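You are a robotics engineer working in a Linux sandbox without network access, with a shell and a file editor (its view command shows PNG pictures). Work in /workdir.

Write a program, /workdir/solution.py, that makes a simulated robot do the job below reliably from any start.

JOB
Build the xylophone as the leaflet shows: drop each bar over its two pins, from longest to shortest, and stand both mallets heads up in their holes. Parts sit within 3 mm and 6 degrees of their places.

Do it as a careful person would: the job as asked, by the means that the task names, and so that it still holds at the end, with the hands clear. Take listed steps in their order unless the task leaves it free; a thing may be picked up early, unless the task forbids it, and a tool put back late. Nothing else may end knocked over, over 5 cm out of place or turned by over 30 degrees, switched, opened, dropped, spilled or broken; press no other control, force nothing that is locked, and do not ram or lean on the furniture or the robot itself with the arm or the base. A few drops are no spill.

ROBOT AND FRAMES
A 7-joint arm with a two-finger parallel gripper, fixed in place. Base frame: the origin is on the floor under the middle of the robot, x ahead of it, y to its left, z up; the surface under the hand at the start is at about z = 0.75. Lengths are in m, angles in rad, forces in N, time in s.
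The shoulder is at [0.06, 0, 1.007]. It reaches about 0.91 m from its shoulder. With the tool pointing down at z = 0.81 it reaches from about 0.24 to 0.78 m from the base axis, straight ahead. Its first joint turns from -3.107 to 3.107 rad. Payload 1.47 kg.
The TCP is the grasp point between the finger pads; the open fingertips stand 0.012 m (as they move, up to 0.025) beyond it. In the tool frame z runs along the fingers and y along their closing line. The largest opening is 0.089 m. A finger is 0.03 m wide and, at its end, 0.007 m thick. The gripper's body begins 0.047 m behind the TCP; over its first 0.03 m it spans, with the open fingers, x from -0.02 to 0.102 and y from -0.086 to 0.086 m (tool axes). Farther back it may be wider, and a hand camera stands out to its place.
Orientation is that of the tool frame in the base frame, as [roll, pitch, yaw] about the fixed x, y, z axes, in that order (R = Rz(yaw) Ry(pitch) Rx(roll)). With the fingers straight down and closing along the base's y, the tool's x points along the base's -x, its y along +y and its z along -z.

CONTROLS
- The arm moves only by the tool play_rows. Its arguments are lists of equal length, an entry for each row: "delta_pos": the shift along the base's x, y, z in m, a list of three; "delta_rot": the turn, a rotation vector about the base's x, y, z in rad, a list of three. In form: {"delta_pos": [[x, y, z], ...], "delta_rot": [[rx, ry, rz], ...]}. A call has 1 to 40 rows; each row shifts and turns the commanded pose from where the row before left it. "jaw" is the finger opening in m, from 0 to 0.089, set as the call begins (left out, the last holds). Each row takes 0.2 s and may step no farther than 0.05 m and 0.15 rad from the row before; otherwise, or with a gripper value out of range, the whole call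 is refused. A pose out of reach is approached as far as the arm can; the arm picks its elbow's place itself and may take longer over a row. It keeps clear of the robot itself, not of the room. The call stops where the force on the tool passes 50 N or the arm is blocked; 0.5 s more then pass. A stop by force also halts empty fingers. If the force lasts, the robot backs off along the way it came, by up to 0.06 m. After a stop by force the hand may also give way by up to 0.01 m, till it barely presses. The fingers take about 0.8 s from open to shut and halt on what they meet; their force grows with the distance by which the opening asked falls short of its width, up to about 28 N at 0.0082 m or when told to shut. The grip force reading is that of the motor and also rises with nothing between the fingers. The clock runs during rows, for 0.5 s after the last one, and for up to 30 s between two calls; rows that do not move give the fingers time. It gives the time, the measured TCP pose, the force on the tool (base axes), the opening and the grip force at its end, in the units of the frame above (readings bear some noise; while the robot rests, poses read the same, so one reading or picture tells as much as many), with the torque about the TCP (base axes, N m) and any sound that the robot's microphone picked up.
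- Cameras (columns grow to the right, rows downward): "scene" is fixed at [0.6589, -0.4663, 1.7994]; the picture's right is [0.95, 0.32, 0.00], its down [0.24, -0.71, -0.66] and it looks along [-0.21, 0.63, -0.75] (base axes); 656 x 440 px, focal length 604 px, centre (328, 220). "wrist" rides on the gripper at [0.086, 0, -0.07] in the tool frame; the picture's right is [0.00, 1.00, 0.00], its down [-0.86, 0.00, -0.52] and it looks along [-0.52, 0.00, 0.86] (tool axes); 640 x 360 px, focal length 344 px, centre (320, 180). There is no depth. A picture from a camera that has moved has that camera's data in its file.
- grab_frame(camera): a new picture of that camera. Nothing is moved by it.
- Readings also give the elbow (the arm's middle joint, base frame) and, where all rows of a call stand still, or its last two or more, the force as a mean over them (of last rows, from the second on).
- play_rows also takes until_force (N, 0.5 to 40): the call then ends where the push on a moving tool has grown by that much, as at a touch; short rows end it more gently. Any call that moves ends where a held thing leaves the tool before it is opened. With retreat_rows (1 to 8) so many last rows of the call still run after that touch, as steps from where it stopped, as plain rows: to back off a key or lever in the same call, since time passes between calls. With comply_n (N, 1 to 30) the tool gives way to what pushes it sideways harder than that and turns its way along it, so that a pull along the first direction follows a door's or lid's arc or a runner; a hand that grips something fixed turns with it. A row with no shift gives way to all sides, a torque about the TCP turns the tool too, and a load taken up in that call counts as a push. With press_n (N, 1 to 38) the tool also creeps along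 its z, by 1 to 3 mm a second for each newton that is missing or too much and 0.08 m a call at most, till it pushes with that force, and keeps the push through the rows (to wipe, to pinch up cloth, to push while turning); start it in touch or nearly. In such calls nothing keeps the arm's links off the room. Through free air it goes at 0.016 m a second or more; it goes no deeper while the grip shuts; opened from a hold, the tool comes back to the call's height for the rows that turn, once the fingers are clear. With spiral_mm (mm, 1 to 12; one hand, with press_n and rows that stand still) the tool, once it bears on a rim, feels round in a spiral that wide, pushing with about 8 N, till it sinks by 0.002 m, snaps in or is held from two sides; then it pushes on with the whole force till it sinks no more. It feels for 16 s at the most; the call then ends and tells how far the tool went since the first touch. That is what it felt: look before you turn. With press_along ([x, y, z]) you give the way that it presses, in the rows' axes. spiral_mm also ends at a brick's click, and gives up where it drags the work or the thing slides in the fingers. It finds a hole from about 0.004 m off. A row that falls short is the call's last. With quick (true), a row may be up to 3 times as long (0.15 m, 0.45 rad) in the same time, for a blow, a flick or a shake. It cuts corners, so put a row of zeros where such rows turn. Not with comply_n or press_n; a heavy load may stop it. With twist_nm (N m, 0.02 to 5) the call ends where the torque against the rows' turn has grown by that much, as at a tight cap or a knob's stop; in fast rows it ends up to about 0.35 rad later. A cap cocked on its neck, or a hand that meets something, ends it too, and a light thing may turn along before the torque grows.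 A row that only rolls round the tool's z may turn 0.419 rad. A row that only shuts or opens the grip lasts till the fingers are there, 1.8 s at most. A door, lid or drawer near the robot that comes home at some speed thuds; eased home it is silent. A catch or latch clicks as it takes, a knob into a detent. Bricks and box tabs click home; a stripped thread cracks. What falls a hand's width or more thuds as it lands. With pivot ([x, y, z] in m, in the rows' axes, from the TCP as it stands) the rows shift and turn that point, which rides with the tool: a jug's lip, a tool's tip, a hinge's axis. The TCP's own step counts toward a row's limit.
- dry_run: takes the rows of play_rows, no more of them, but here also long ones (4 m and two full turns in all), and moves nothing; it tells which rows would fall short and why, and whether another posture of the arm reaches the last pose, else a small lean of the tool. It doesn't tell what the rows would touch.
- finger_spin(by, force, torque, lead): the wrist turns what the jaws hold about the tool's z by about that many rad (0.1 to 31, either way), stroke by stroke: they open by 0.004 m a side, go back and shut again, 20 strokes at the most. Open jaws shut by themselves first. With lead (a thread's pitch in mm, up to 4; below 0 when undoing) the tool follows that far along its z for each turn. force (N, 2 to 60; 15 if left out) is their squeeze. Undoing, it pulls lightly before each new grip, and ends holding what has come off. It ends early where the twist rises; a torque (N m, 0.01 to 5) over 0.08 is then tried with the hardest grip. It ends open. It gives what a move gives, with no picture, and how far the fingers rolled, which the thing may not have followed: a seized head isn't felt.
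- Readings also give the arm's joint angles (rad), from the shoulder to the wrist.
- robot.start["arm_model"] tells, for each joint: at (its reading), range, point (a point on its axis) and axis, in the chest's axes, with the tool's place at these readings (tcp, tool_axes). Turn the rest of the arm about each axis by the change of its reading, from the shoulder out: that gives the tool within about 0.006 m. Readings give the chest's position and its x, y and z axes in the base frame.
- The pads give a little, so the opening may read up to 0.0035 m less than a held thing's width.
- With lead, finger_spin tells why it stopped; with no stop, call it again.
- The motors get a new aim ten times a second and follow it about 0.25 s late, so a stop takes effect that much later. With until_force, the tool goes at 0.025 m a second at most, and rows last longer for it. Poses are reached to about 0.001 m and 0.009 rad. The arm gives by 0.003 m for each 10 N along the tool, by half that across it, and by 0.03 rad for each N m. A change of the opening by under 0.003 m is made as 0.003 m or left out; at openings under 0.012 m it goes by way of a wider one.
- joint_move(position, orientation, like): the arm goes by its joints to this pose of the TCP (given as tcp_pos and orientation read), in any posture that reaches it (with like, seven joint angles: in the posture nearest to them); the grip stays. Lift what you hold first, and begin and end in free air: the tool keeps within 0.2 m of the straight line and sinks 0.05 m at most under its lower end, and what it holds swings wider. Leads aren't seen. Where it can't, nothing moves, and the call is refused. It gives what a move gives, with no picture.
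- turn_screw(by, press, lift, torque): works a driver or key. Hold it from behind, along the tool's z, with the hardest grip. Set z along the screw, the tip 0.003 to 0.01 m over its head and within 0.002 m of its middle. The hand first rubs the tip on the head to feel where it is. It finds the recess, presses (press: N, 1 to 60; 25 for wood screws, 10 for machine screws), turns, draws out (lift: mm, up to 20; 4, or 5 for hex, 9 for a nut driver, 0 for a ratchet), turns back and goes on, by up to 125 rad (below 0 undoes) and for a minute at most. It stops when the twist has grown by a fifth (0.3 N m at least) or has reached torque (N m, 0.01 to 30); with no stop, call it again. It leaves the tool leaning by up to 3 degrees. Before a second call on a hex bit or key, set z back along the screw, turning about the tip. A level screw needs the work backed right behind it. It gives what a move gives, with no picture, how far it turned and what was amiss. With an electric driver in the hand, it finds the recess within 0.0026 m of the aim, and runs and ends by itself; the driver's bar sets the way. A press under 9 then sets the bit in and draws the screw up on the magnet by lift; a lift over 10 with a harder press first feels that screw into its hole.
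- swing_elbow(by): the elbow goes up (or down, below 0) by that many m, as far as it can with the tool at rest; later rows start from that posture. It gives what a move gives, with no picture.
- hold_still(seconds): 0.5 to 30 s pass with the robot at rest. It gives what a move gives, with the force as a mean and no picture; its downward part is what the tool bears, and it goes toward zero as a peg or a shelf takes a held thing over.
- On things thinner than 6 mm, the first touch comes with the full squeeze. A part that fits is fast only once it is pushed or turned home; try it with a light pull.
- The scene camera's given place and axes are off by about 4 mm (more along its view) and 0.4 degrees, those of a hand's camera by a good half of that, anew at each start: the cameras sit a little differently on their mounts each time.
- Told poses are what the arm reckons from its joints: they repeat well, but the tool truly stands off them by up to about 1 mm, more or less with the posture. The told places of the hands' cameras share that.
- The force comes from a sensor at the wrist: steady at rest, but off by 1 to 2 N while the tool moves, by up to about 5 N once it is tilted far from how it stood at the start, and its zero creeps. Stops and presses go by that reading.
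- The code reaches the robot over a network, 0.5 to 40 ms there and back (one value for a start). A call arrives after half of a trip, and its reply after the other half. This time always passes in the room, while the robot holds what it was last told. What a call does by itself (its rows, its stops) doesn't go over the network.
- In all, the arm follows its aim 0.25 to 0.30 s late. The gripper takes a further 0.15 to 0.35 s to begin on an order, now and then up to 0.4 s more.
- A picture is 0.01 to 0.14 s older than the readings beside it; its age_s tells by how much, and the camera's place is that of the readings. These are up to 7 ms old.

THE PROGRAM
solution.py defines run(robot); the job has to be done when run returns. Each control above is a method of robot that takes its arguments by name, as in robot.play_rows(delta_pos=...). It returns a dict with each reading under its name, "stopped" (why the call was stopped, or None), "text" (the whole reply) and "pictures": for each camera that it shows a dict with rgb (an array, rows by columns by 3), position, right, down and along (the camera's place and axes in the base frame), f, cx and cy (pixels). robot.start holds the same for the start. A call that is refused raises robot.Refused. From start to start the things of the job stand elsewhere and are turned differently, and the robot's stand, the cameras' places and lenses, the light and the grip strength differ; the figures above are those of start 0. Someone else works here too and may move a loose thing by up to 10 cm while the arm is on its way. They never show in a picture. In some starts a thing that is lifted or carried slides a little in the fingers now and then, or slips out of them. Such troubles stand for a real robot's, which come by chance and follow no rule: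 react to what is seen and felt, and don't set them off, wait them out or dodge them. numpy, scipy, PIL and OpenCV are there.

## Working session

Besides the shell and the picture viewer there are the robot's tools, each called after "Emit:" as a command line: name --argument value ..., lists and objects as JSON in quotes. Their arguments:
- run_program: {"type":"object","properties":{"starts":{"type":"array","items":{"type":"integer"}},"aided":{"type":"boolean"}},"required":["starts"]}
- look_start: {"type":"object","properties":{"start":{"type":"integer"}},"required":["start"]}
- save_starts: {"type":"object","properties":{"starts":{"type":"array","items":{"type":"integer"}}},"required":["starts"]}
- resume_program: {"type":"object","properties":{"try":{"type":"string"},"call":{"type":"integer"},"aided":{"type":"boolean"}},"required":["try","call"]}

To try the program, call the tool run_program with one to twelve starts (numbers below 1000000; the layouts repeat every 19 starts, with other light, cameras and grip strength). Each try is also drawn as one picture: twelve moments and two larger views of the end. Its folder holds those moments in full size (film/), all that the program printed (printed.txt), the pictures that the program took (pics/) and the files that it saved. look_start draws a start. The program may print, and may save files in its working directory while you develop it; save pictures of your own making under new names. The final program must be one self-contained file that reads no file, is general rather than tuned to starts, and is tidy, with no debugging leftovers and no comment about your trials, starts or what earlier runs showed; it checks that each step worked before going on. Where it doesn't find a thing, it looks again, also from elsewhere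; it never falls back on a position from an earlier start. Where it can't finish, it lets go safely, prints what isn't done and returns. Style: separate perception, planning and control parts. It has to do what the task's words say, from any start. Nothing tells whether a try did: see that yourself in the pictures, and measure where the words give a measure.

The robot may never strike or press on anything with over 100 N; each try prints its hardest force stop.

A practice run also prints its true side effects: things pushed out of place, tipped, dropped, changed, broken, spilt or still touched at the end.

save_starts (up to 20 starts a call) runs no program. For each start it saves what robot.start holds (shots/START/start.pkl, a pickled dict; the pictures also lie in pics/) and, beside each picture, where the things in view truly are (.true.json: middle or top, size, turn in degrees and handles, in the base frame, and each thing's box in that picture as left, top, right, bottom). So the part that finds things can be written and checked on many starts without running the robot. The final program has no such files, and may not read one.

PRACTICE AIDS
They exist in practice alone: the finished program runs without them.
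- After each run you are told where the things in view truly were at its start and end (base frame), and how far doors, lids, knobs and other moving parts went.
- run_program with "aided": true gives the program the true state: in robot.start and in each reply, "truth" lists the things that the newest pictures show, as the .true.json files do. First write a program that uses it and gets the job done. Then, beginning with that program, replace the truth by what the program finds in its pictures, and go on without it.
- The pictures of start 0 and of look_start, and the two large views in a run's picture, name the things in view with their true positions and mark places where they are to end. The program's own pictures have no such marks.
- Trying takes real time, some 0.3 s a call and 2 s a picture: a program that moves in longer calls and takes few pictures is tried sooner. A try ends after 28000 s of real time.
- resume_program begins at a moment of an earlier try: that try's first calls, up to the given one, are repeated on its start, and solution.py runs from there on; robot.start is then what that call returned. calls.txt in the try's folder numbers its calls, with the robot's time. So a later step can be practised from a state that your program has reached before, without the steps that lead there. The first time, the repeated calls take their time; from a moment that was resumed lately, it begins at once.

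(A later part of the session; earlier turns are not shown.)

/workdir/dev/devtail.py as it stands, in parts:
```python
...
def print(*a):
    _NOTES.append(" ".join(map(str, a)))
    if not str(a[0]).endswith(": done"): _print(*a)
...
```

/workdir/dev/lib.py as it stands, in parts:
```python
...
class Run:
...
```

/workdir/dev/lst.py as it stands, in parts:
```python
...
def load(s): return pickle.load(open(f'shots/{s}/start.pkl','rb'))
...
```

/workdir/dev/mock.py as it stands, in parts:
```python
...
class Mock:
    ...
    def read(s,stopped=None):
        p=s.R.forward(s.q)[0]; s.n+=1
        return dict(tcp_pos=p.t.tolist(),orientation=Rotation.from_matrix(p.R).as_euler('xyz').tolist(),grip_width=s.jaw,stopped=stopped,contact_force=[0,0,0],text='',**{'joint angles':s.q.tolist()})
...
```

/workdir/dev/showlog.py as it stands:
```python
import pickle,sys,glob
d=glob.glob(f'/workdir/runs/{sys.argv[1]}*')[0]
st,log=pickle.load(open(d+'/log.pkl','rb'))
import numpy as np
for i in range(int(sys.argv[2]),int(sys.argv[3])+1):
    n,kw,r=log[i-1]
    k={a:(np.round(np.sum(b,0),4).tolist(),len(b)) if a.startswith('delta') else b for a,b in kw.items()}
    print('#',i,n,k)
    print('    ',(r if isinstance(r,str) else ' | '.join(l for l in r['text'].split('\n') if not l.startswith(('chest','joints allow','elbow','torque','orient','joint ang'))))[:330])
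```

```bash
cd /workdir; tail -n +150 runs/014_start3/notes.txt | grep -v elbow | cut -c1-200; echo ======; grep -n -i "green" runs/014_start13/notes.txt | cut -c1-220; grep -n touched runs/014_start13/notes.txt
```

```text
   #363/p91 pre mm[-0.4, -0.6, 0.1] deg[-0.0, 0.1, 0.1] all=1.00 shaft=1.00 tip=1.00
   #366/p91 gripped 0.0099 mm[0.0, -0.5, -0.0] deg[0.0, -0.0, 0.1]
   #367/p91 place [-22.6591, -44.2059, -0.0274]
   #372/p92 held mm[-0.6, -0.6, 0.1] deg[-0.0, 0.0, -0.1] all=1.00 shaft=1.00 tip=1.00
   #372/p92 track mm[-1.0, 0.5, 0.1] deg[0.0, -0.0, 0.0] all=0.98 block=1.00 socket=1.00
   #374/p92 probe [-0.0007, 0.0007, 0.0009]
   #376/p93 at the touch mm[0.5, -0.0, -0.1] deg[0.0, -0.0, 0.2]
   #376/p93 by the touch mm[0.9, -0.0, -0.8] deg[-0.0, 0.4, 0.2]
   #376/p93 socket [0.0003, -0.0001, 0.0] all=0.67 socket=1.00
   #379/p93 lowered [0.0004, -0.0002, -0.0003] [0.3, 0.2, 0.9]
   #383/p94 track mm[0.2, -0.2, 0.2] deg[0.0, -0.0, -0.1] all=0.99 block=1.00 pin=0.88 socket=1.00
   #384/p94 in place mallet mm[-0.4, -0.0, -0.3] deg[-0.0, -0.3, 0.2] all=0.95 head=1.00 shaft=0.94
mallet 2: done
   #400/p98 measure mallet [-0.2868, 0.3297, 0.7739] 1.0500 [-0.3716 0.3334 0.7745 yaw 177.8 pitch -0.0 roll -0.0]
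   #410/p100 measure mallet [-0.2867, 0.3301, 0.7746] 0.9700 [-0.3717 0.3334 0.7746 yaw 177.8 pitch -0.0 roll -0.0]
   #410/p100 grasp mallet [-0.3717 0.3334 0.7746 yaw 177.8 pitch -0.0 roll -0.0] [177.7862, 40.0613, -0.0] 0.0260 [-0.2951, 0.3305, 0.7885]
   #415/p101 pre mm[-0.2, -0.1, 0.0] deg[0.0, 0.1, 0.0] all=1.00 shaft=1.00 tip=1.00
   #418/p101 gripped 0.0099 mm[0.0, 0.3, -0.0] deg[-0.0, -0.0, -0.1]
   #419/p101 place [-42.6704, -50.0129, -0.0292]
mallet 1: it found no way there; nothing moved
putting down: it found no way there; nothing moved
   #437/p104 frame [0.7547, 0.7312, 0.3145, 0.25, 0.2579, 0.3, 0.3082]
   #440/p105 track mm[-0.4, 0.1, -0.6] deg[0.0, -0.0, 0.1] all=0.89 block=1.00 felt=0.83 pin=0.88 plate=0.78 socket=1.00
   #440/p105 in place mallet mm[2.9, 0.2, 0.1] deg[-0.0, -1.5, -0.4] all=0.18 head=0.25 shaft=0.16
   #443/p106 track mm[0.1, 0.5, 0.5] deg[-0.0, 0.0, -0.0] all=0.82 felt=0.44 pin=0.83 plate=1.00
   #443/p106 in place mallet mm[0.0, 0.0, 0.0] deg[0.0, 0.0, 0.0] all=0.00
   #446/p107 track mm[-0.3, 0.3, 0.1] deg[0.0, -0.0, 0.1] all=0.76 block=1.00 felt=0.77 pin=0.72 plate=0.49 socket=1.00
   #446/p107 in place mallet mm[1.1, -0.1, 0.0] deg[-0.0, -0.6, 0.2] all=0.22 head=0.29 shaft=0.19
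   #457/p110 measure mallet [-0.2862, 0.3301, 0.7741] 1.0500 [-0.3709 0.3337 0.7745 yaw 177.8 pitch -0.0 roll -0.0]
   #467/p112 measure mallet [-0.2859, 0.3305, 0.7746] 0.9700 [-0.3712 0.3338 0.7743 yaw 177.8 pitch -0.1 roll -0.0]
   #467/p112 grasp mallet [-0.3712 0.3338 0.7743 yaw 177.8 pitch -0.1 roll -0.0] [177.8101, 40.0182, -0.0] 0.0260 [-0.2846, 0.3305, 0.7884]
   #472/p113 pre mm[-0.0, -0.1, 0.1] deg[0.0, 0.1, -0.1] all=1.00 shaft=1.00 tip=1.00
   #475/p113 gripped 0.0099 mm[-0.0, -0.3, -0.0] deg[0.2, 0.0, -0.1]
   #476/p113 place [-22.5053, -49.8035, 0.0068]
mallet 1: it found no way there; nothing moved
putting down: it found no way there; nothing moved
   #490/p115 frame [0.761, 0.761, 0.3354, 0.2688, 0.2722, 0.2062, 0.2785]
   #493/p116 track mm[-0.5, -0.3, -0.8] deg[0.0, -0.0, 0.0] all=0.87 block=1.00 felt=0.86 pin=0.84 plate=0.71 socket=1.00
   #493/p116 in place mallet mm[3.6, 0.2, 0.1] deg[0.0, -1.6, -0.6] all=0.18 head=0.25 shaft=0.16
   #496/p117 track mm[0.0, 0.4, 0.7] deg[-0.0, -0.0, 0.1] all=0.89 felt=0.55 pin=0.95 plate=0.99
   #496/p117 in place mallet mm[0.0, 0.0, 0.0] deg[0.0, 0.0, 0.0] all=0.00
   #499/p118 track mm[-0.2, 0.3, 0.1] deg[0.0, -0.0, 0.0] all=0.77 block=1.00 felt=0.83 pin=0.72 plate=0.50 socket=1.00
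   #499/p118 in place mallet mm[1.3, -0.1, -0.0] deg[0.0, -0.7, 0.4] all=0.23 head=0.29 shaft=0.21
   #512/p121 measure mallet [-0.2856, 0.3303, 0.7742] 1.0500 [-0.3707 0.3340 0.7747 yaw 177.6 pitch 0.1 roll 0.0]
   #522/p123 measure mallet [-0.2858, 0.3304, 0.7745] 0.9700 [-0.3707 0.3341 0.7747 yaw 177.5 pitch -0.0 roll -0.0]
   #522/p123 grasp mallet [-0.3707 0.3341 0.7747 yaw 177.5 pitch -0.0 roll -0.0] [177.5235, 40.0905, -0.0] 0.0260 [-0.2742, 0.3299, 0.7885]
   #527/p124 pre mm[-0.0, -0.1, 0.1] deg[-0.0, 0.1, 0.1] all=0.94 head=0.50 shaft=0.98 tip=1.00
   #530/p124 gripped 0.0099 mm[-0.0, -0.7, -0.0] deg[0.1, 0.0, -0.3]
   #531/p124 place [-22.4868, -49.8084, 0.0056]
mallet 1: it found no way there; nothing moved
   #547/p126 frame [0.7375, 0.7562, 0.2893, 0.275, 0.2893, 0.2562, 0.3145]
   #550/p127 track mm[-0.1, -0.4, 0.0] deg[-0.0, -0.1, -0.1] all=0.80 block=1.00 felt=0.62 pin=0.79 plate=0.63 socket=1.00
   #550/p127 in place mallet mm[3.9, 0.1, 0.0] deg[-0.0, -1.5, -1.1] all=0.19 head=0.25 shaft=0.17
   #553/p128 track mm[0.3, 0.1, 0.0] deg[0.0, 0.1, 0.1] all=0.80 felt=0.69 pin=0.73 plate=0.93
   #553/p128 in place mallet mm[0.0, 0.0, 0.0] deg[0.0, 0.0, 0.0] all=0.00
   #556/p129 track mm[-0.2, 0.1, -0.1] deg[0.0, -0.0, 0.1] all=0.80 block=1.00 felt=0.80 pin=0.79 plate=0.56 socket=1.00
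   #556/p129 in place mallet mm[1.2, -0.2, 0.0] deg[0.0, -0.6, 0.2] all=0.21 head=0.29 shaft=0.18
   #566/p132 measure mallet [-0.089, 0.5427, 0.7623] 1.0500 [-0.0452 0.6177 0.7544 yaw 60.1 pitch -2.7 roll -0.0]
   #572/p134 measure mallet [-0.0876, 0.5441, 0.7584] 0.9700 [-0.0452 0.6180 0.7556 yaw 60.1 pitch -2.6 roll -0.0]
   #572/p134 grasp mallet [-0.0452 0.6180 0.7556 yaw 60.1 pitch -2.6 roll -0.0] [60.0864, 43.2209, 0.0] 0.0260 [-0.092, 0.5368, 0.779]
   #577/p135 pre mm[0.4, -0.4, 0.2] deg[0.0, 0.1, 0.1] all=1.00 head=1.00 shaft=1.00 tip=1.00
   #580/p135 gripped 0.0099 mm[0.0, -0.0, 0.0] deg[-0.1, -0.0, -0.2]
   #581/p135 place [-32.5637, -43.9054, -0.0036]
   #585/p136 held mm[-0.4, -0.2, -0.1] deg[0.0, -0.0, 0.2] all=0.96 shaft=0.95 tip=1.00
   #585/p136 track mm[-0.3, 0.3, 0.0] deg[0.0, 0.0, -0.1] all=1.00 block=1.00 socket=1.00
   #587/p136 probe [0.0006, 0.0006, 0.0003]
   #589/p137 at the touch mm[0.1, -0.5, -0.1] deg[0.0, -0.0, -0.1]
   #589/p137 by the touch mm[0.2, -0.5, -0.3] deg[0.0, 0.1, -0.1]
   #589/p137 socket [0.0, -0.0001, 0.0] all=0.67 socket=1.00
   #592/p137 lowered [0.0003, -0.0004, -0.0001] [0.5, 0.0, 0.7]
   #596/p138 track mm[-0.1, -0.6, 0.2] deg[-0.0, -0.0, 0.0] all=0.97 block=1.00 felt=0.75 pin=1.00 socket=1.00
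   #597/p138 in place mallet mm[-0.3, 0.4, -0.5] deg[-0.0, 0.6, -1.0] all=0.98 head=0.96 shaft=0.99
mallet 1: done
   #600/p139 frame [0.7484, 0.8176, 0.3228, 0.275, 0.2911, 0.3125, 0.3101]
   #603/p140 track mm[-0.4, 0.0, -0.7] deg[0.0, -0.0, 0.1] all=0.84 block=1.00 felt=0.73 pin=0.88 plate=0.71 socket=1.00
   #603/p140 in place red bar mm[0.9, 0.8, 0.2] deg[0.5, -0.1, -0.2] all=0.99 end=1.00 hole=0.97 side=1.00
   #603/p140 in place orange bar mm[0.3, 0.2, 0.4] deg[0.2, 0.1, 0.0] all=0.99 end=1.00 hole=1.00 side=0.99
   #603/p140 in place yellow bar mm[0.3, 0.7, 0.5] deg[-0.1, -0.3, 0.7] all=1.00 end=1.00 hole=1.00 side=1.00
   #603/p140 in place green bar mm[-0.5, 0.9, -0.0] deg[0.0, 0.0, -0.5] all=0.98 end=0.89 hole=1.00 side=1.00
   #603/p140 in place teal bar mm[-0.4, -0.1, 0.9] deg[-0.0, -0.1, -0.7] all=0.98 end=1.00 hole=0.95 side=1.00
   #603/p140 in place blue bar mm[0.5, -0.3, -0.4] deg[-0.4, 0.4, 0.6] all=0.95 end=0.94 hole=0.88 side=1.00
   #603/p140 in place purple bar mm[0.0, 0.4, -0.2] deg[0.1, 0.6, -1.1] all=0.91 end=0.94 hole=0.93 side=0.89
   #603/p140 in place pink bar mm[-0.2, -0.1, 0.3] deg[-0.2, 0.1, -0.2] all=0.99 end=1.00 hole=0.97 side=0.99
   #603/p140 in place mallet mm[0.2, 0.0, -0.0] deg[0.0, 0.1, 0.1] all=0.99 head=0.96 shaft=1.00
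   #603/p140 in place mallet mm[0.4, -0.1, -0.1] deg[0.0, 0.0, -0.0] all=0.97 head=1.00 shaft=0.96
looking it over: done
   #609/p142 track mm[-0.8, -0.1, 0.2] deg[0.0, -0.0, 0.1] all=0.95 block=1.00 felt=0.86 pin=0.90
   #609/p142 track mm[0.3, 0.1, 0.1] deg[-0.0, -0.0, 0.1] all=0.84 block=1.00 felt=0.75 pin=0.65
   #609/p142 lean mm[0.1, 0.1, 0.1] deg[0.0, -0.0, 0.1] all=0.82 head=0.98 shaft=0.77
   #609/p142 lean mm[0.1, 0.4, -0.7] deg[0.0, -0.0, 0.0] all=0.80 head=1.00 shaft=0.73
setting the mallets upright: done
The xylophone is built.
======
58:   #152/p44 measure green bar [0.6615, 0.1596, 0.7601] 0.8850 [0.6607 0.1602 0.7613 yaw -134.9 pitch -0.1 roll 2.8]
59:   #152/p44 grasp green bar [0.6607 0.1602 0.7613 yaw -134.9 pitch -0.1 roll 2.8] [45.1437, 0.0659, -2.7892] 0.0400 [0.6545, 0.155, 0.7752]
62:green bar: a finger met something
65:   #166/p47 in place green bar mm[0.6, -0.4, 0.1] deg[-0.1, 0.3, -0.1] all=0.41 end=0.00 hole=0.80 side=0.31
68:   #170/p48 in place green bar mm[-2.5, 1.3, -0.1] deg[0.1, 0.0, 0.3] all=0.35 end=0.00 hole=0.75 side=0.18
70:   #173/p49 in place green bar mm[-1.0, -0.1, -0.0] deg[-0.0, -0.3, 0.1] all=0.31 end=0.00 hole=0.78 side=0.10
71:   #182/p52 measure green bar [0.6616, 0.1603, 0.774] 1.0500 [0.6609 0.1603 0.7614 yaw -134.9 pitch -0.1 roll -1.2]
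72:   #188/p54 measure green bar [0.6609, 0.1603, 0.7614] 0.8850 [0.6606 0.1600 0.7611 yaw -134.9 pitch -0.0 roll 1.1]
73:   #188/p54 grasp green bar [0.6606 0.1600 0.7611 yaw -134.9 pitch -0.0 roll 1.1] [45.1065, 0.0332, -1.144] 0.0400 [0.647, 0.1467, 0.775]
76:green bar: a finger met something
79:   #202/p57 in place green bar mm[0.0, 0.3, 0.3] deg[0.0, -0.4, 0.7] all=0.31 end=0.00 hole=0.78 side=0.18
81:   #205/p58 in place green bar mm[-2.1, 1.4, 0.0] deg[0.0, 0.1, 0.0] all=0.35 end=0.00 hole=0.80 side=0.17
83:   #208/p59 in place green bar mm[0.3, -0.2, -0.2] deg[-0.0, -0.9, 0.6] all=0.25 end=0.00 hole=0.68 side=0.06
84:   #217/p62 measure green bar [0.6614, 0.1601, 0.774] 1.0500 [0.6609 0.1603 0.7620 yaw -134.9 pitch -0.2 roll -0.2]
85:   #223/p64 measure green bar [0.6609, 0.1603, 0.762] 0.8850 [0.6606 0.1602 0.7611 yaw -134.9 pitch -0.1 roll 2.9]
86:   #223/p64 grasp green bar [0.6606 0.1602 0.7611 yaw -134.9 pitch -0.1 roll 2.9] [45.1241, 0.0829, -2.945] 0.0400 [0.6636, 0.1643, 0.7751]
89:green bar: a finger met something
92:   #237/p67 in place green bar mm[0.3, -0.2, -0.0] deg[-0.1, 1.0, -0.6] all=0.36 end=0.00 hole=0.75 side=0.26
94:   #240/p68 in place green bar mm[-2.4, 1.4, -0.5] deg[0.2, -0.2, 0.4] all=0.37 end=0.00 hole=0.82 side=0.18
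97:   #244/p69 in place green bar mm[0.5, 0.5, -0.3] deg[-0.0, -0.2, 1.2] all=0.31 end=0.00 hole=0.85 side=0.07
98:   #253/p72 measure green bar [0.6618, 0.1605, 0.774] 1.0500 [0.6609 0.1602 0.7615 yaw -134.9 pitch -0.0 roll -1.7]
99:   #259/p74 measure green bar [0.6609, 0.1602, 0.7615] 0.8850 [0.6606 0.1601 0.7612 yaw -134.9 pitch -0.1 roll 2.6]
100:   #259/p74 grasp green bar [0.6606 0.1601 0.7612 yaw -134.9 pitch -0.1 roll 2.6] [45.1356, 0.0976, -2.5862] 0.0400 [0.6389, 0.1393, 0.7751]
103:green bar: a finger met something
106:   #273/p77 in place green bar mm[0.4, -0.2, -0.1] deg[-0.1, 1.1, 0.1] all=0.40 end=0.00 hole=0.82 side=0.29
108:   #276/p78 in place green bar mm[-0.0, 0.9, 0.3] deg[0.1, 0.1, 0.4] all=0.23 end=0.00 hole=0.50 side=0.11
110:   #279/p79 in place green bar mm[-0.3, -0.4, -0.0] deg[-0.0, -0.1, 0.8] all=0.33 end=0.00 hole=0.82 side=0.11
111:   #288/p82 measure green bar [0.6609, 0.16, 0.774] 1.0500 [0.6609 0.1605 0.7612 yaw -134.9 pitch -0.3 roll -0.9]
112:   #294/p84 measure green bar [0.6609, 0.1605, 0.7612] 0.8850 [0.6606 0.1602 0.7616 yaw -134.9 pitch -0.2 roll 0.9]
113:   #294/p84 grasp green bar [0.6606 0.1602 0.7616 yaw -134.9 pitch -0.2 roll 0.9] [45.1005, 0.202, -0.8695] 0.0400 [0.6731, 0.1731, 0.7756]
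116:green bar: a finger met something
119:   #308/p87 in place green bar mm[0.0, -0.4, 0.1] deg[-0.1, -0.1, -0.1] all=0.38 end=0.00 hole=0.82 side=0.26
121:   #311/p88 in place green bar mm[-0.6, 1.6, 0.0] deg[0.0, -0.2, 0.6] all=0.22 end=0.00 hole=0.42 side=0.14
123:   #314/p89 in place green bar mm[-0.4, 0.3, 0.1] deg[-0.0, 0.6, 0.1] all=0.33 end=0.00 hole=0.80 side=0.12
124:   #323/p92 measure green bar [0.6624, 0.1614, 0.774] 1.0500 [0.6613 0.1607 0.7625 yaw -134.9 pitch 0.0 roll 1.0]
125:   #329/p94 measure green bar [0.6613, 0.1607, 0.7625] 0.8850 [0.6608 0.1606 0.7625 yaw -134.9 pitch -0.2 roll 1.2]
126:   #329/p94 grasp green bar [0.6608 0.1606 0.7625 yaw -134.9 pitch -0.2 roll 1.2] [-134.6193, -11.6902, 1.1753] 0.0400 [0.6793, 0.1797, 0.779]
129:green bar: a finger met something
130:Not done: green bar, teal bar, blue bar, purple bar, pink bar, mallet 1, mallet 2
61:   #157/p45 touched [-0.0001, -0.0002, 0.0148]
75:   #193/p55 touched [-0.0004, 0.0001, 0.014]
88:   #228/p65 touched [-0.0006, -0.0001, 0.015]
102:   #264/p75 touched [0.0002, -0.001, 0.0077]
115:   #299/p85 touched [0.0, -0.0004, 0.0141]
128:   #334/p95 touched [-0.0003, 0.001, 0.007]
```

```bash
cd /workdir; ls runs/014_start13 runs/014_start13/film; ls runs/014_start13/pics | wc -l; python3 - <<'EOF'
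import json
for t in json.load(open('/workdir/shots/13/pics/000_scene.true.json'))['things']: print({k:v for k,v in t.items() if k not in('box',)})
EOF
```

```text
runs/014_start13:
calls.txt
film
film.png
log.pkl
notes.txt
pics
printed.txt
solution.py

runs/014_start13/film:
00_0s.png
01_20s.png
02_44s.png
03_67s.png
04_84s.png
05_112s.png
06_150s.png
07_193s.png
08_244s.png
09_305s.png
10_398s.png
11_489s.png
194
{'name': 'xylophone frame', 'centre': [0.311, 0.467, 0.782], 'size': [0.394, 0.136, 0.065], 'yaw': -158.0, 'tilt': 0, 'foot_top_z': [0.75, 0.815]}
{'name': 'red bar', 'centre': [0.114, 0.683, 0.771], 'size': [0.028, 0.17, 0.012], 'yaw': -49.0, 'tilt': 0, 'foot_top_z': [0.765, 0.777]}
{'name': 'orange bar', 'centre': [0.534, 0.241, 0.771], 'size': [0.028, 0.163, 0.012], 'yaw': -45.0, 'tilt': 0, 'foot_top_z': [0.765, 0.777]}
{'name': 'yellow bar', 'centre': [0.045, 0.763, 0.771], 'size': [0.028, 0.156, 0.012], 'yaw': -49.0, 'tilt': 0, 'foot_top_z': [0.765, 0.777]}
{'name': 'green bar', 'centre': [0.66, 0.161, 0.756], 'size': [0.028, 0.149, 0.012], 'yaw': -45.0, 'tilt': 0, 'foot_top_z': [0.75, 0.762]}
{'name': 'teal bar', 'centre': [0.148, 0.643, 0.771], 'size': [0.028, 0.142, 0.012], 'yaw': -49.0, 'tilt': 0, 'foot_top_z': [0.765, 0.777]}
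{'name': 'blue bar', 'centre': [0.558, 0.351, 0.764], 'size': [0.028, 0.135, 0.012], 'yaw': -56.0, 'tilt': 7, 'foot_top_z': [0.75, 0.778]}
{'name': 'purple bar', 'centre': [0.079, 0.723, 0.771], 'size': [0.028, 0.128, 0.012], 'yaw': -49.0, 'tilt': 0, 'foot_top_z': [0.765, 0.777]}
{'name': 'pink bar', 'centre': [0.571, 0.204, 0.771], 'size': [0.028, 0.121, 0.012], 'yaw': -45.0, 'tilt': 0, 'foot_top_z': [0.765, 0.777]}
{'name': 'mallet', 'centre': [0.002, 0.625, 0.774], 'size': [0.024, 0.024, 0.17], 'yaw': 41.0, 'tilt': 90, 'foot_top_z': [0.76, 0.788]}
{'name': 'mallet', 'centre': [0.464, 0.138, 0.774], 'size': [0.024, 0.024, 0.17], 'yaw': 45.0, 'tilt': 90, 'foot_top_z': [0.76, 0.788]}
{'name': 'bar board', 'centre': [0.532, 0.203, 0.762], 'size': [0.205, 0.24, 0.024], 'yaw': -45.0, 'tilt': 0, 'foot_top_z': [0.75, 0.774]}
```

```bash
cd /workdir; python3 - <<'EOF'
exec(open('/workdir/dev/lib.py').read())
r=Run('014_start13')
ims=[cv2.imread(r.files[p-1]) for p in (43,44,45,50)]
ims=[cv2.resize(i,(960,540),interpolation=cv2.INTER_CUBIC) for i in ims]
cv2.imwrite('/tmp/m.png',np.vstack([np.hstack(ims[:2]),np.hstack(ims[2:])]))
EOF
python3 dev/showlog.py 014_start13 153 160
```

```text
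# 153 play_rows {'delta_pos': ([0.0182, 0.0559, -0.0813], 11), 'delta_rot': ([-0.2135, 0.2747, 0.5191], 11), 'jaw': np.float64(0.04)}
     time_s: 224.4 | tcp_pos: [0.6524, 0.1571, 0.8255] | contact_force: [0.0, 0.0, 0.7] | grip_width: 0.0396 | grasp_force: 0.1
# 154 hold_still {'seconds': 0.5}
     time_s: 225.4 | tcp_pos: [0.6525, 0.157, 0.825] | contact_force: [0.0, 0.2, -0.1] | mean force: [0.08, 0.09, 0.12] | grip_width: 0.0396 | grasp_force: 0.1
# 155 grab_frame {'camera': 'wrist'}
     taken
# 156 play_rows {'delta_pos': ([0.0012, -0.0017, -0.0302], 7), 'delta_rot': ([0.001, 0.0014, -0.0011], 7), 'until_force': 3.0}
     time_s: 227.6 | tcp_pos: [0.6541, 0.156, 0.7956] | contact_force: [0.4, 0.0, 0.1] | grip_width: 0.0396 | grasp_force: 0.1
# 157 play_rows {'delta_pos': ([0.0007, -0.0008, -0.0201], 11), 'delta_rot': ([-0.0001, -0.0003, -0.0003], 11), 'until_force': 3.0}
     time_s: 229.0 | tcp_pos: [0.6544, 0.1548, 0.7899] | contact_force: [-0.4, 0.0, 1.0] | grip_width: 0.0396 | grasp_force: 0.0 | stopped in row 5: the force on the tool changed by as much as was asked; the commanded pose now lies on the row's line, as far along as the tool got
# 158 play_rows {'delta_pos': ([-0.0006, 0.0006, 0.02], 1), 'delta_rot': ([0.0, 0.0, 0.0], 1)}
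     time_s: 229.8 | tcp_pos: [0.6538, 0.1552, 0.8088] | contact_force: [0.0, -0.2, -0.1] | grip_width: 0.0396 | grasp_force: 0.1
# 159 play_rows {'delta_pos': ([0, 0, 0], 1), 'delta_rot': ([0, 0, 0], 1), 'jaw': 0.0446}
     time_s: 230.9 | tcp_pos: [0.6541, 0.156, 0.81] | contact_force: [-0.2, 0.1, -0.2] | mean force: [-0.08, 0.07, 0.09] | grip_width: 0.0446 | grasp_force: 0.1
# 160 play_rows {'delta_pos': ([0.0, 0.0, 0.0753], 2), 'delta_rot': ([0.0, 0.0, 0.0], 2)}
     time_s: 232.0 | tcp_pos: [0.6539, 0.1551, 0.8856] | contact_force: [0.3, 0.0, 0.7] | grip_width: 0.0446 | grasp_force: 0.1
```

View /tmp/m.png

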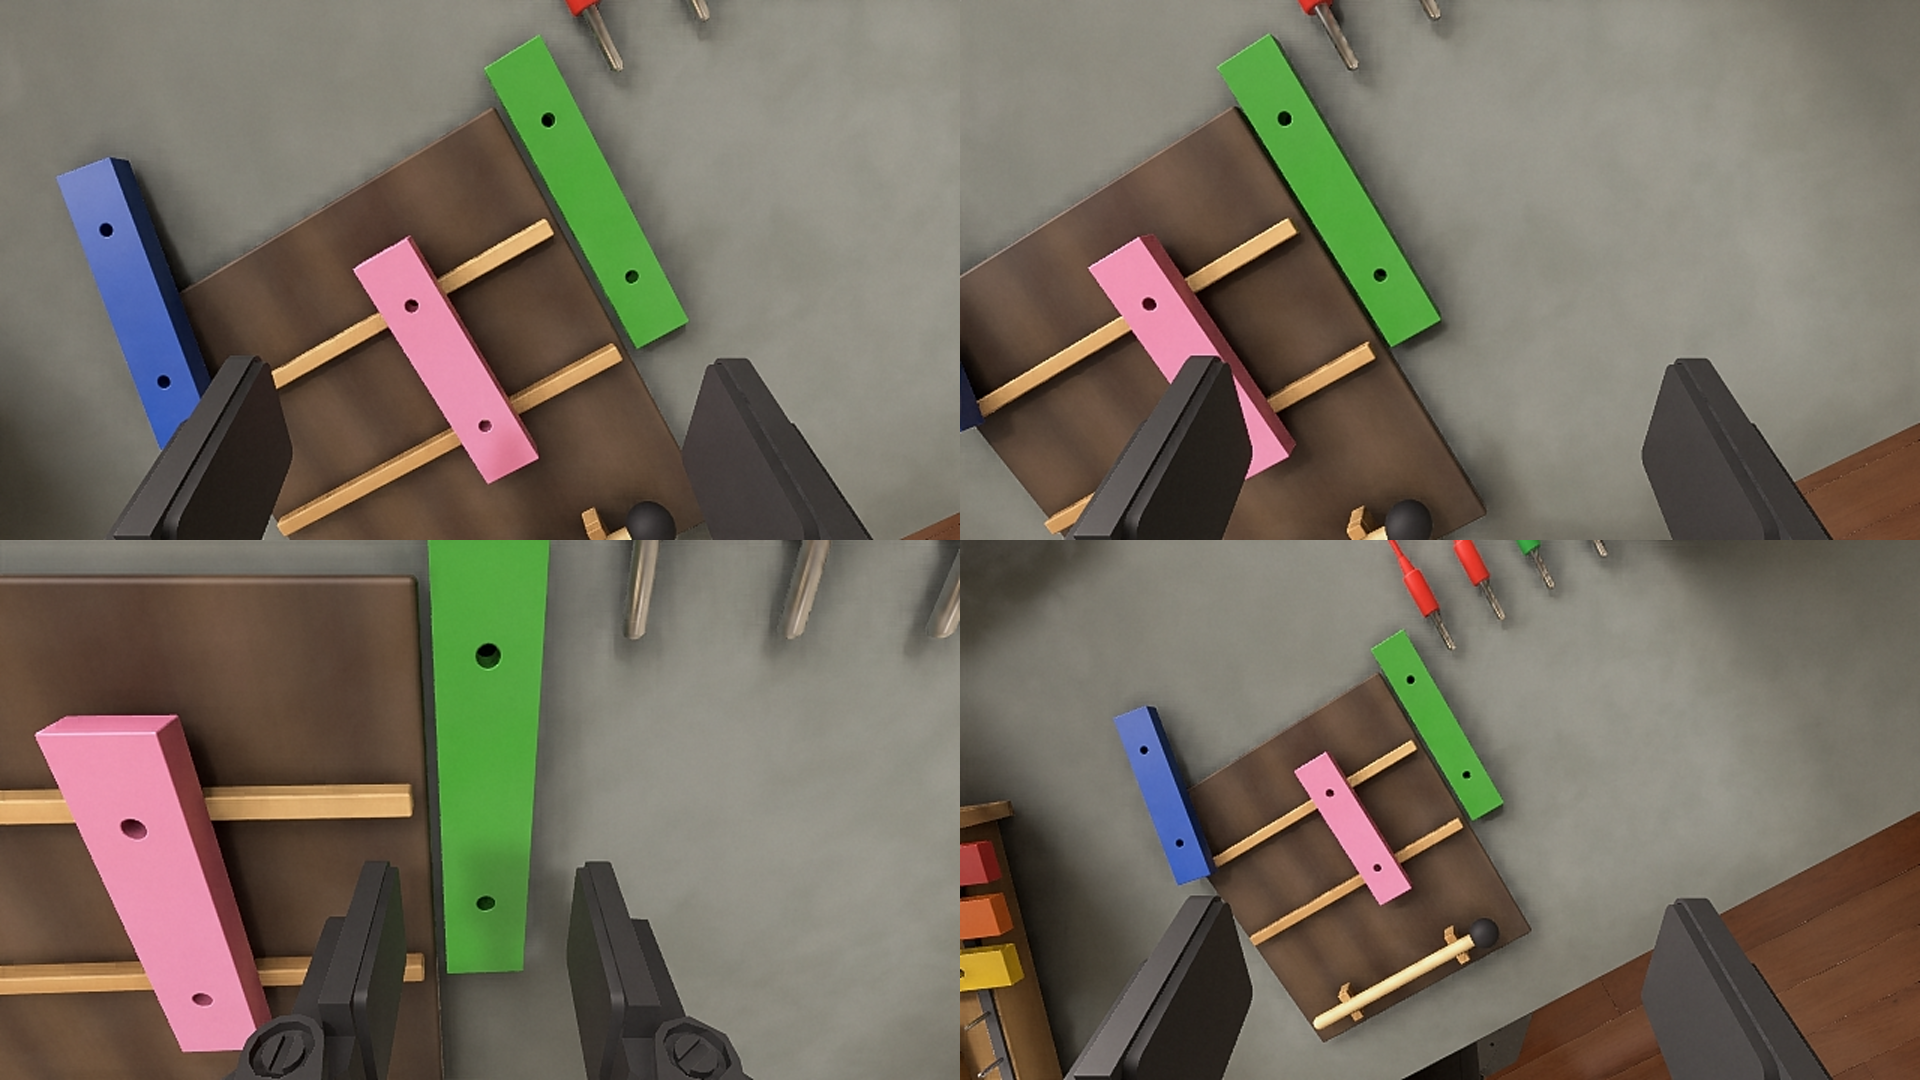

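```bash
cd /workdir; python3 dev/showlog.py 014_start13 263 264; python3 dev/showlog.py 014_start13 333 334; python3 - <<'EOF'
import json
for s in range(19):
    out=[]
    for t in json.load(open(f'/workdir/shots/{s}/pics/000_scene.true.json'))['things']:
        if t['name'].endswith(' bar') and (abs(t['centre'][2]-.771)>.001 or t['tilt']>0): out.append((t['name'][:-4],t['centre'],t['tilt'],t['foot_top_z']))
        if t['name']=='mallet' and (abs(t['centre'][2]-.774)>.001 or t['tilt']!=90): out.append((t['name'],t['centre'],t['tilt']))
    print(s,out)
EOF
grep -v "^   #" runs/014_start11/notes.txt; grep -n -B3 -A3 "fell short" runs/014_start11/notes.txt | cut -c1-200; grep -n -B10 -A8 "doesn't stand" runs/014_start12/notes.txt | cut -c1-200
```

```text
# 263 play_rows {'delta_pos': ([0.0012, -0.0016, -0.03], 7), 'delta_rot': ([0.0005, 0.0007, -0.0001], 7), 'until_force': 3.0}
     time_s: 379.9 | tcp_pos: [0.6387, 0.1392, 0.7943] | contact_force: [0.4, -0.1, -0.1] | grip_width: 0.0399 | grasp_force: 0.1
# 264 play_rows {'delta_pos': ([0.0006, -0.0006, -0.0199], 10), 'delta_rot': ([-0.0004, 0.0003, 0.0006], 10), 'until_force': 3.0}
     time_s: 382.0 | tcp_pos: [0.6396, 0.138, 0.7828] | contact_force: [-0.4, -0.3, 0.7] | grip_width: 0.0403 | grasp_force: 0.3 | stopped in row 8: the force on the tool changed by as much as was asked; the commanded pose now lies on the row's line, as far along as the tool got
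# 333 play_rows {'delta_pos': ([0.0051, 0.0057, -0.0295], 7), 'delta_rot': ([0.0008, -0.0007, 0.0003], 7), 'until_force': 3.0}
     time_s: 483.0 | tcp_pos: [0.6767, 0.1782, 0.8003] | contact_force: [-0.2, 0.0, 0.1] | grip_width: 0.0396 | grasp_force: 0.0
# 334 play_rows {'delta_pos': ([0.0031, 0.0027, -0.0198], 11), 'delta_rot': ([0.0001, -0.0006, -0.0005], 11), 'until_force': 3.0}
     time_s: 485.7 | tcp_pos: [0.6792, 0.1796, 0.7858] | contact_force: [-0.4, -0.4, 0.7] | grip_width: 0.0396 | grasp_force: 0.1 | stopped in row 11: the force on the tool changed by as much as was asked; the commanded pose now lies on the row's line, as far along as the tool got
0 []
1 [('green', [0.754, 0.133, 0.764], 8, [0.75, 0.777])]
2 [('green', [0.729, 0.04, 0.767], 29, [0.75, 0.785])]
3 []
4 [('green', [0.515, -0.446, 0.762], 27, [0.75, 0.773])]
5 []
6 [('blue', [0.649, 0.266, 0.763], 34, [0.75, 0.776])]
7 [('teal', [0.229, 0.54, 0.765], 8, [0.75, 0.781])]
8 [('green', [0.838, 0.134, 0.761], 14, [0.75, 0.772]), ('blue', [0.707, 0.283, 0.769], 7, [0.755, 0.784])]
9 [('blue', [0.54, 0.362, 0.76], 4, [0.75, 0.771])]
10 [('teal', [0.192, 0.598, 0.768], 20, [0.75, 0.787])]
11 [('green', [0.651, 0.168, 0.765], 7, [0.75, 0.781])]
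12 [('green', [0.634, 0.074, 0.767], 8, [0.75, 0.783])]
13 [('green', [0.66, 0.161, 0.756], 0, [0.75, 0.762]), ('blue', [0.558, 0.351, 0.764], 7, [0.75, 0.778])]
14 []
15 [('green', [0.796, 0.052, 0.77], 25, [0.75, 0.79])]
16 []
17 [('green', [0.831, 0.147, 0.77], 5, [0.76, 0.78])]
18 []
finding the frame: done
red bar: the arm fell short (out of reach)
red bar: done
orange bar: done
yellow bar: the arm fell short (out of reach)
yellow bar: done
green bar: done
teal bar: the arm fell short (out of reach)
teal bar: done
blue bar: done
purple bar: done
pink bar: it slipped out of the fingers
pink bar: done
mallet 1: done
mallet 2: done
looking it over: done
setting the mallets upright: done
The xylophone is built.
5-   #26/p10 measure red bar [0.1294, 0.7034, 0.774] 1.0500 [0.1290 0.7035 0.7780 yaw -133.1 pitch 0.1 roll 4.9]
6-   #32/p12 measure red bar [0.129, 0.7035, 0.778] 0.8850 [0.1293 0.7031 0.7770 yaw -133.1 pitch 0.1 roll -1.7]
7-   #32/p12 grasp red bar [0.1293 0.7031 0.7770 yaw -133.1 pitch 0.1 roll -1.7] [46.9324, -0.133, 1.6682] 0.0400 [0.1242, 0.697, 0.791]
8:red bar: the arm fell short (out of reach)
9-   #44/p15 measure red bar [0.1292, 0.7033, 0.774] 1.0500 [0.1289 0.7037 0.7777 yaw -133.1 pitch 0.2 roll 2.5]
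10-   #50/p17 measure red bar [0.1289, 0.7037, 0.7777] 0.8850 [0.1292 0.7030 0.7774 yaw -133.1 pitch 0.1 roll -2.6]
11-   #50/p17 grasp red bar [0.1292 0.7030 0.7774 yaw -133.1 pitch 0.1 roll -2.6] [46.9126, -0.14, 2.5695] 0.0400 [0.1242, 0.6968, 0.7914]
--
34-orange bar: done
35-   #110/p33 measure yellow bar [0.0513, 0.7762, 0.7767] 0.8850 [0.0517 0.7752 0.7772 yaw 46.9 pitch -0.2 roll 0.2]
36-   #110/p33 grasp yellow bar [0.0517 0.7752 0.7772 yaw 46.9 pitch -0.2 roll 0.2] [46.7988, 23.8289, 0.2691] 0.0400 [0.0409, 0.7636, 0.7952]
37:yellow bar: the arm fell short (out of reach)
38-   #122/p36 measure yellow bar [0.0517, 0.775, 0.774] 1.0500 [0.0514 0.7754 0.7788 yaw -133.0 pitch 0.6 roll -2.4]
39-   #128/p38 measure yellow bar [0.0514, 0.7754, 0.7788] 0.8850 [0.0516 0.7752 0.7773 yaw 46.9 pitch -0.2 roll 0.4]
40-   #128/p38 grasp yellow bar [0.0516 0.7752 0.7773 yaw 46.9 pitch -0.2 roll 0.4] [46.7519, 23.8766, 0.4595] 0.0400 [0.0408, 0.7635, 0.7953]
--
63-green bar: done
64-   #179/p50 measure teal bar [0.1523, 0.6483, 0.7765] 0.8850 [0.1529 0.6483 0.7771 yaw -134.9 pitch 0.3 roll -1.8]
65-   #179/p50 grasp teal bar [0.1529 0.6483 0.7771 yaw -134.9 pitch 0.3 roll -1.8] [45.0945, -0.2671, 1.7962] 0.0400 [0.1476, 0.6424, 0.7912]
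66:teal bar: the arm fell short (out of reach)
67-   #191/p53 measure teal bar [0.1528, 0.6485, 0.774] 1.0500 [0.1527 0.6487 0.7784 yaw -134.9 pitch 0.2 roll 2.5]
68-   #197/p55 measure teal bar [0.1527, 0.6487, 0.7784] 0.8850 [0.1530 0.6482 0.7769 yaw -134.9 pitch 0.3 roll -1.7]
69-   #197/p55 grasp teal bar [0.1530 0.6482 0.7769 yaw -134.9 pitch 0.3 roll -1.7] [45.0926, -0.2713, 1.7045] 0.0400 [0.1477, 0.6423, 0.791]
141-   #351/p94 place [-116.6204, -44.0711, 0.0217]
142-   #356/p95 held mm[2.2, -0.1, 0.2] deg[-0.0, -0.1, 0.1] all=0.93 shaft=0.92 tip=1.00
143-   #356/p95 track mm[-0.4, 0.2, -0.4] deg[-0.0, 0.0, -0.0] all=1.00 block=1.00 pin=1.00 socket=1.00
144-   #358/p95 probe [-0.0003, 0.0, -0.0022]
145-   #360/p96 at the touch mm[0.3, -0.4, 0.0] deg[-0.0, -0.0, -0.0]
146-   #360/p96 by the touch mm[-2.2, -0.3, 3.9] deg[-0.0, -2.6, -0.0]
147-   #360/p96 socket [0.0003, 0.0002, 0.0] all=0.67 socket=1.00
148-   #363/p96 lowered [-0.0006, -0.0002, -0.0002] [-1.8, 1.5, -1.1]
149-   #367/p97 track mm[-0.0, 0.1, 0.3] deg[0.0, -0.0, -0.0] all=1.00 block=1.00 pin=1.00 socket=1.00
150-   #368/p97 in place mallet mm[2.4, 0.4, 1.1] deg[0.0, 0.7, 0.1] all=0.41 head=0.27 shaft=0.46
151:mallet 1: it doesn't stand in its hole
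152-   #371/p98 frame [0.7421, 0.75, 0.3254, 0.2176, 0.3402, 0.2417, 0.2131]
153-   #374/p99 track mm[0.0, -0.5, -0.0] deg[0.0, -0.0, 0.1] all=0.86 block=0.98 felt=0.87 pin=0.73 socket=0.92
154-   #374/p99 in place mallet mm[-2.3, -0.4, 0.2] deg[0.0, 0.8, -2.1] all=0.97 head=0.92 shaft=0.99
155-mallet 1: done
156-   #377/p100 frame [0.9258, 0.917, 0.2576, 0.1898, 0.3303, 0.2877, 0.2035]
157-   #380/p101 track mm[0.3, -0.3, 0.0] deg[0.0, -0.0, 0.1] all=0.88 block=1.00 felt=0.93 pin=0.77 socket=1.00
158-   #380/p101 in place red bar mm[0.0, 0.0, 0.0] deg[0.0, 0.0, 0.0] all=0.00
159-   #380/p101 in place orange bar mm[1.0, 0.4, 0.5] deg[0.0, -0.4, -0.4] all=0.97 end=1.00 hole=0.93 side=1.00
```

```bash
cd /workdir; cat src/b_see.py | sed -n 1,290p
```

```text
# =============================================================================
# Perception
# =============================================================================

class View:
    """A picture, its camera's pose, and the solids that are known to be in the way."""

    def __init__(self, picture, screens=(), mount_error=Pose()):
        self.image = np.asarray(picture["rgb"], np.float32)
        axes = np.column_stack([picture["right"], picture["down"], picture["along"]])
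        self.told = Pose(Rotation.from_matrix(axes).as_matrix(), picture["position"])
        self.camera = self.told @ mount_error
        self.focal = picture["f"]
        self.centre = np.array([picture["cx"], picture["cy"]]) - 0.5
        self.screens = list(screens)

    def behind(self, solids, margin=0.002):
        """The same view with these solids in the way too."""
        view = copy.copy(self)
        view.screens = self.screens + [box.grown(margin) for box in solids]
        return view

    def project(self, points):
        seen = self.camera.local(points)
        return self.centre + self.focal * seen[..., :2] / np.maximum(seen[..., 2:], 1e-3)

    def shows(self, points, screens=(), border=3):
        pixels = self.project(points)
        shown = ((pixels > border) & (pixels < np.array(self.image.shape[1::-1]) - 1 - border)).all(-1)
        for box in itertools.chain(self.screens, screens):
            shown[shown] = ~box.hides(self.camera.t, points[shown])
        return shown

    def colours(self, pixels):
        grid = pixels.reshape(len(pixels), -1, 2).astype(np.float32)
        colours = cv2.remap(self.image, grid, None, cv2.INTER_LINEAR, borderMode=cv2.BORDER_REPLICATE)
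        return colours.reshape(*pixels.shape[:-1], 3)


class TopView:
    """A picture redrawn from above, as if all in it lay at one height."""

    def __init__(self, view, z, cell, centre, radius):
        self.z, self.cell = z, cell
        self.corner = np.asarray(centre[:2]) - radius
        rows, columns = np.indices((int(2 * radius / cell),) * 2)
        points = self.point(np.stack([columns, rows], -1))
        self.image = view.colours(view.project(points))
        self.valid = view.shows(points, border=0)

    def point(self, cells):
        places = self.corner + self.cell * np.asarray(cells)
        return np.concatenate([places, np.full_like(places[..., :1], self.z)], -1)

    def peaks(self, score, apart, count):
        """The (column, row) of the highest peaks that lie at least so far apart."""
        score, found = score.copy(), []
        while len(found) < count and score.max() > 0:
            found.append(cv2.minMaxLoc(score)[3])
            cv2.circle(score, found[-1], int(apart / self.cell), 0, -1)
        return found

    def match(self, terms, size, turns, apart, count, full_circle=True):
        """The best (score, pose) of a pattern, which is given as (map, region, weight) terms.

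        A region tells from x and y in the pattern's axes what belongs to it; the score is
        the weighted sum of the maps' means over their regions.
        """
        span = self.cell * np.arange(-int(size / self.cell), int(size / self.cell) + 1)
        east, north = np.meshgrid(span, span)
        maps = {id(values): values for values, _, _ in terms}
        best, best_yaw = np.zeros((2,) + self.valid.shape, np.float32)
        for yaw in np.arange(turns) * (2 * np.pi if full_circle else np.pi) / turns:
            x, y = east * np.cos(yaw) + north * np.sin(yaw), north * np.cos(yaw) - east * np.sin(yaw)
            kernels = dict.fromkeys(maps, 0)
            for values, region, weight in terms:
                inside = region(x, y)
                kernels[id(values)] += weight * inside / max(1, inside.sum())
            score = sum(cv2.filter2D(maps[key], -1, np.float32(kernels[key])) for key in maps)
            best_yaw[score > best] = yaw
            best = np.maximum(best, score)
        return [(best[row, column], Pose(turn(best_yaw[row, column] * Z), self.point((column, row))))
                for column, row in self.peaks(best, apart, count)]

    def masked(self, values, unseen=0.0):
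        return np.where(self.valid, values, unseen).astype(np.float32)

    def lightness(self):
        light = np.log(self.image[..., :2].mean(-1) + 30)
        return self.masked(light, np.median(light))


def hue_and_saturation(colours):
    hsv = cv2.cvtColor(np.float32(colours).reshape(-1, 1, 3) / 255, cv2.COLOR_RGB2HSV)
    hsv = hsv.reshape(np.shape(colours))
    return hsv[..., 0], hsv[..., 1]


def hue_gap(hue, other):
    return np.abs((hue - other + 180) % 360 - 180)


def ramp(values, low, high):
    return np.clip((values - low) / (high - low), 0, 1)


def warmth(colours):
    return (colours[..., 0] - colours[..., 2]) / (colours.sum(-1) + 30)


def triangulate(views, points):
    """Where the sight lines through the points meet, and by how much they miss it."""
    across = [np.eye(3) - np.outer(way, way)
              for way in (unit(point - view.camera.t) for view, point in zip(views, points))]
    meeting = np.linalg.solve(sum(across), sum(a @ view.camera.t for a, view in zip(across, views)))
    return meeting, max(np.linalg.norm(a @ (meeting - view.camera.t)) for a, view in zip(across, views))


# ---- fitting a model's outline to the edges in pictures ----

EdgeMatch = namedtuple("EdgeMatch", "point normal miss found part")
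EDGE_CONTRAST = 5.0        # grey levels a pixel
EDGE_NOISE = 1.5           # pixels; it allows for errors that neighbouring samples share


def match_edges(view, model, pose, reach):
    """For each visible outline sample, how many pixels off the nearest clear edge lies."""
    edges = model.edges(pose.local(view.camera.t))
    shown = view.shows(pose.place(edges.point), [box.at(pose) for box in model.screens])
    local, along, brighter, part = (column[shown] for column in edges)
    if not shown.any():
        return EdgeMatch(local, np.zeros((0, 2)), np.zeros(0), np.zeros(0, bool), part)
    pixels = view.project(pose.place(local))
    run = unit(view.project(pose.place(local + 1e-4 * along)) - pixels)
    normal = run[:, ::-1] * (1, -1)
    sign = np.sign(((view.project(pose.place(local + 1e-4 * brighter)) - pixels) * normal).sum(1))

    steps = np.arange(-reach - 1, reach + 1.1, 0.5)
    line = pixels[:, None] + steps[:, None] * normal[:, None]
    profile = np.mean([view.colours(line + k * run[:, None]) for k in (-1, 0, 1)], axis=0)
    slope = profile[:, 2:] - profile[:, :-2]
    strength = np.linalg.norm(slope, axis=2) / np.sqrt(3)
    strength[slope[..., 0] * sign[:, None] < 0] = 0
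    before, here, after = strength[:, :-2], strength[:, 1:-1], strength[:, 2:]
    peak = (here > before) & (here >= after) & (here > EDGE_CONTRAST)
    merit = peak * np.sqrt(here) * np.exp(-(steps[2:-2] / reach) ** 2)
    best = np.arange(len(pixels)), merit.argmax(1)
    fine = 0.25 * (after[best] - before[best]) / np.maximum(2 * here[best] - before[best] - after[best], 1e-6)
    return EdgeMatch(local, normal, steps[2:-2][best[1]] + np.clip(fine, -0.25, 0.25), peak[best], part)


def edge_equations(view, model, pose, reach):
    """Weighted linear equations for a step of the pose (6 unknowns) and of the camera (6 more)."""
    match = match_edges(view, model, pose, reach)
    seen = view.camera.local(pose.place(match.point))
    pull = view.focal / seen[:, 2:] * np.c_[match.normal, -(match.normal * seen[:, :2]).sum(1) / seen[:, 2]]
    pull_local = pull @ view.camera.R.T @ pose.R
    rows = np.c_[pull_local, np.cross(match.point, pull_local), -pull, -np.cross(seen, pull), match.miss]
    weight = match.found / np.sqrt(1 + (match.miss / (0.3 * reach)) ** 2) / EDGE_NOISE
    return rows * weight[:, None]


def fit_pose(model, pose, views, spread, reaches=(6, 4, 3, 2, 2), anchor=None):
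    """The pose whose outline fits the views; it is drawn to the anchor within `spread`."""
    anchor, prior = anchor or pose, np.diag(1 / np.asarray(spread))
    for reach in reaches:
        rows = np.vstack([edge_equations(view, model, pose, reach) for view in views])
        step = np.linalg.lstsq(np.vstack([rows[:, :6], prior]),
                               np.r_[rows[:, 12], prior @ pose.offset(anchor)], rcond=None)[0]
        pose = pose.nudged(step)
    return pose


def support(model, pose, views, tolerance=1.0):
    """For each part in view, and for "all", the share of its outline that lies on an edge."""
    matches = [match_edges(view, model, pose, 2) for view in views]
    good = np.concatenate([match.found & (np.abs(match.miss) < tolerance) for match in matches])
    part = np.concatenate([match.part for match in matches])
    shares = {name: good[part == name].mean() for name in set(part) if (part == name).sum() >= 6}
    return {**shares, "all": good.sum() / max(len(good), 30)}


def merit(model, pose, views, tolerance):
    """The support with each part counted alike."""
    return np.mean(list(support(model, pose, views, tolerance).values()))


# ---- the frame ----

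ON_TABLE = (0.02, 0.02, 0.0006, 0.002, 0.002, 0.1)


def level(pose):
    """The same place and heading, flat on the table."""
    return Pose(turn(heading(pose.R[:, 0]) * Z), (pose.t[0], pose.t[1], TABLE_Z))


def frame_guesses(view, centre, radius, filled):
    """Poses at which warm wood, grey felt and the seated bars' colours lie as on the frame."""
    top = TopView(view, TABLE_Z + FRAME.BLOCK[3] + (0.006 if filled else 0), 0.003, centre, radius)
    hue, saturation = hue_and_saturation(top.image)
    wood = top.masked(ramp(warmth(top.image), 0.04, 0.16) * (hue_gap(hue, 38) < 24), 0.4)
    light = top.lightness()
    seated = [slot for slot in filled if slot.model is not MALLET]
    covered = max((slot.pose.t[0] + 0.016 for slot in seated), default=FRAME.PLATE[1])

    def off_rail(x, y):
        return np.abs(y) - np.interp(x, (-0.2, 0.2), [FRAME.rail(1, end)[1] for end in (-0.2, 0.2)])

    def bare(x):
        return (x > covered) & (x < FRAME.BLOCK[0])

    def on(x, y, part, margin=0.0):
        return (x > part[0] - margin) & (x < part[1] + margin) & (np.abs(y) < part[2] + margin)

    def socket(x, y):
        return np.hypot(x - FRAME.SOCKET_X, np.abs(y) - FRAME.SOCKET_Y) < SOCKET.RADIUS

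    def around(x, y):
        body = on(x, y, FRAME.BLOCK, 0.004) | on(x, y, FRAME.PLATE, 0.004) | (np.abs(x) < 0.19) & (off_rail(x, y) < 0.01)
        return (np.abs(x) < 0.22) & (np.abs(y) < 0.09) & ~body & ~on(x, y, (FRAME.PLATE[1], covered, 0.09))

    def felt(x, y):
        return bare(x) & (np.abs(off_rail(x, y)) < 0.004)

    def under(slot):
        return lambda x, y: (np.abs(x - slot.pose.t[0]) < Bar.WIDTH / 2) & (np.abs(y) < slot.model.length / 2)

    share = 1 - len(seated) / len(BARS)
    terms = [(wood, lambda x, y: bare(x) & (off_rail(x, y) < -0.008), share),
             (wood, felt, -0.7 * share), (light, felt, -0.6 * share),
             (wood, lambda x, y: on(x, y, FRAME.BLOCK), 0.4),
             (light, lambda x, y: on(x, y, FRAME.BLOCK), 1.0 + 0.6 * share), (light, socket, -1.0),
             (light, lambda x, y: on(x, y, FRAME.PLATE), 0.6),
             (wood, around, -0.7), (light, around, -0.6)]
    for wave in (np.cos, np.sin):
        tint = top.masked(wave(np.radians(hue)) * ramp(saturation, 0.15, 0.4))
        terms += [(tint, under(slot), 0.35 * wave(np.radians(slot.model.hue))) for slot in seated]
    return [level(pose) for _, pose in top.match(terms, 0.24, 120, 0.02, 6)]


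def fit_frame(guess, views, reaches=(8, 6, 4, 3, 2, 2)):
    return fit_pose(FRAME, guess, views, ON_TABLE, reaches, anchor=level(guess))


def fit_mount(frame, mount_error, views):
    """The frame's pose, the wrist camera's error on its mount, and how well they fit each view.

    At the end each view gets a small error of its own, as the arm stands a little off its readings.
    """
    errors = [mount_error] + [Pose()] * len(views)
    for reach, slack in ((8, 0.1), (6, 0.1), (4, 0.1), (3, 0.5), (2, 1), (2, 1), (2, 1)):
        spread = np.r_[0.02, 0.02, 0.0002, 0.001, 0.001, 0.1, [0.003] * 3, [0.004] * 3,
                       slack * np.tile([0.0004] * 3 + [0.0015] * 3, len(views))]
        wanted = np.concatenate([frame.offset(level(frame))] + [error.offset(Pose()) for error in errors])
        blocks = [np.c_[np.diag(1 / spread), wanted / spread]]
        for view, own_error, own in zip(views, errors[1:], np.eye(len(views))):
            view.camera = view.told @ errors[0] @ own_error
            rows = edge_equations(view, FRAME, frame, reach)
            blocks.append(np.c_[rows[:, :12], np.kron(own, rows[:, 6:12]), rows[:, 12]])
        rows = np.vstack(blocks)
        steps = np.linalg.lstsq(rows[:, :-1], rows[:, -1], rcond=None)[0].reshape(-1, 6)
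        frame, *errors = (pose.nudged(step) for pose, step in zip([frame] + errors, steps))
    return frame, errors[0], [support(FRAME, frame, [view], 0.7)["all"] for view in views]


def calibrate_mount(frame, views):
    """The best of the fits that begin with the camera at several depths on its mount."""
    return max((fit_mount(frame, Pose(t=depth * Z), views) for depth in np.arange(-0.006, 0.0061, 0.002)),
               key=lambda fit: sum(fit[2]))


def follow_frame(frame, view):
    """The frame's pose as a near view shows it, or None if it no longer stands there."""
    spread = (0.0015, 0.0015, 0.0006, 0.002, 0.002, 0.006)
    fits = [fit_pose(FRAME, frame, [view], spread, reaches, anchor=level(frame))
            for reaches in ((2, 2, 2), (6, 4, 3, 2, 2), (16, 12, 8, 6, 4, 3, 2, 2))]
    best = max(fits, key=lambda pose: merit(FRAME, pose, [view], 1.0))
    return best if support(FRAME, best, [view])["all"] > 0.45 else None


# ---- bars ----

LYING_Z = TABLE_Z + 0.024       # about the height of things that lie on their boards
LOOSE = (0.01, 0.01, 0.01, 0.5, 0.3, 0.3)


def bar_guesses(view, bar, centre, radius):
    """Poses of strips with this bar's colour and size, the best first; for far views."""
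    top = TopView(view, LYING_Z, 0.004, centre, radius)
```

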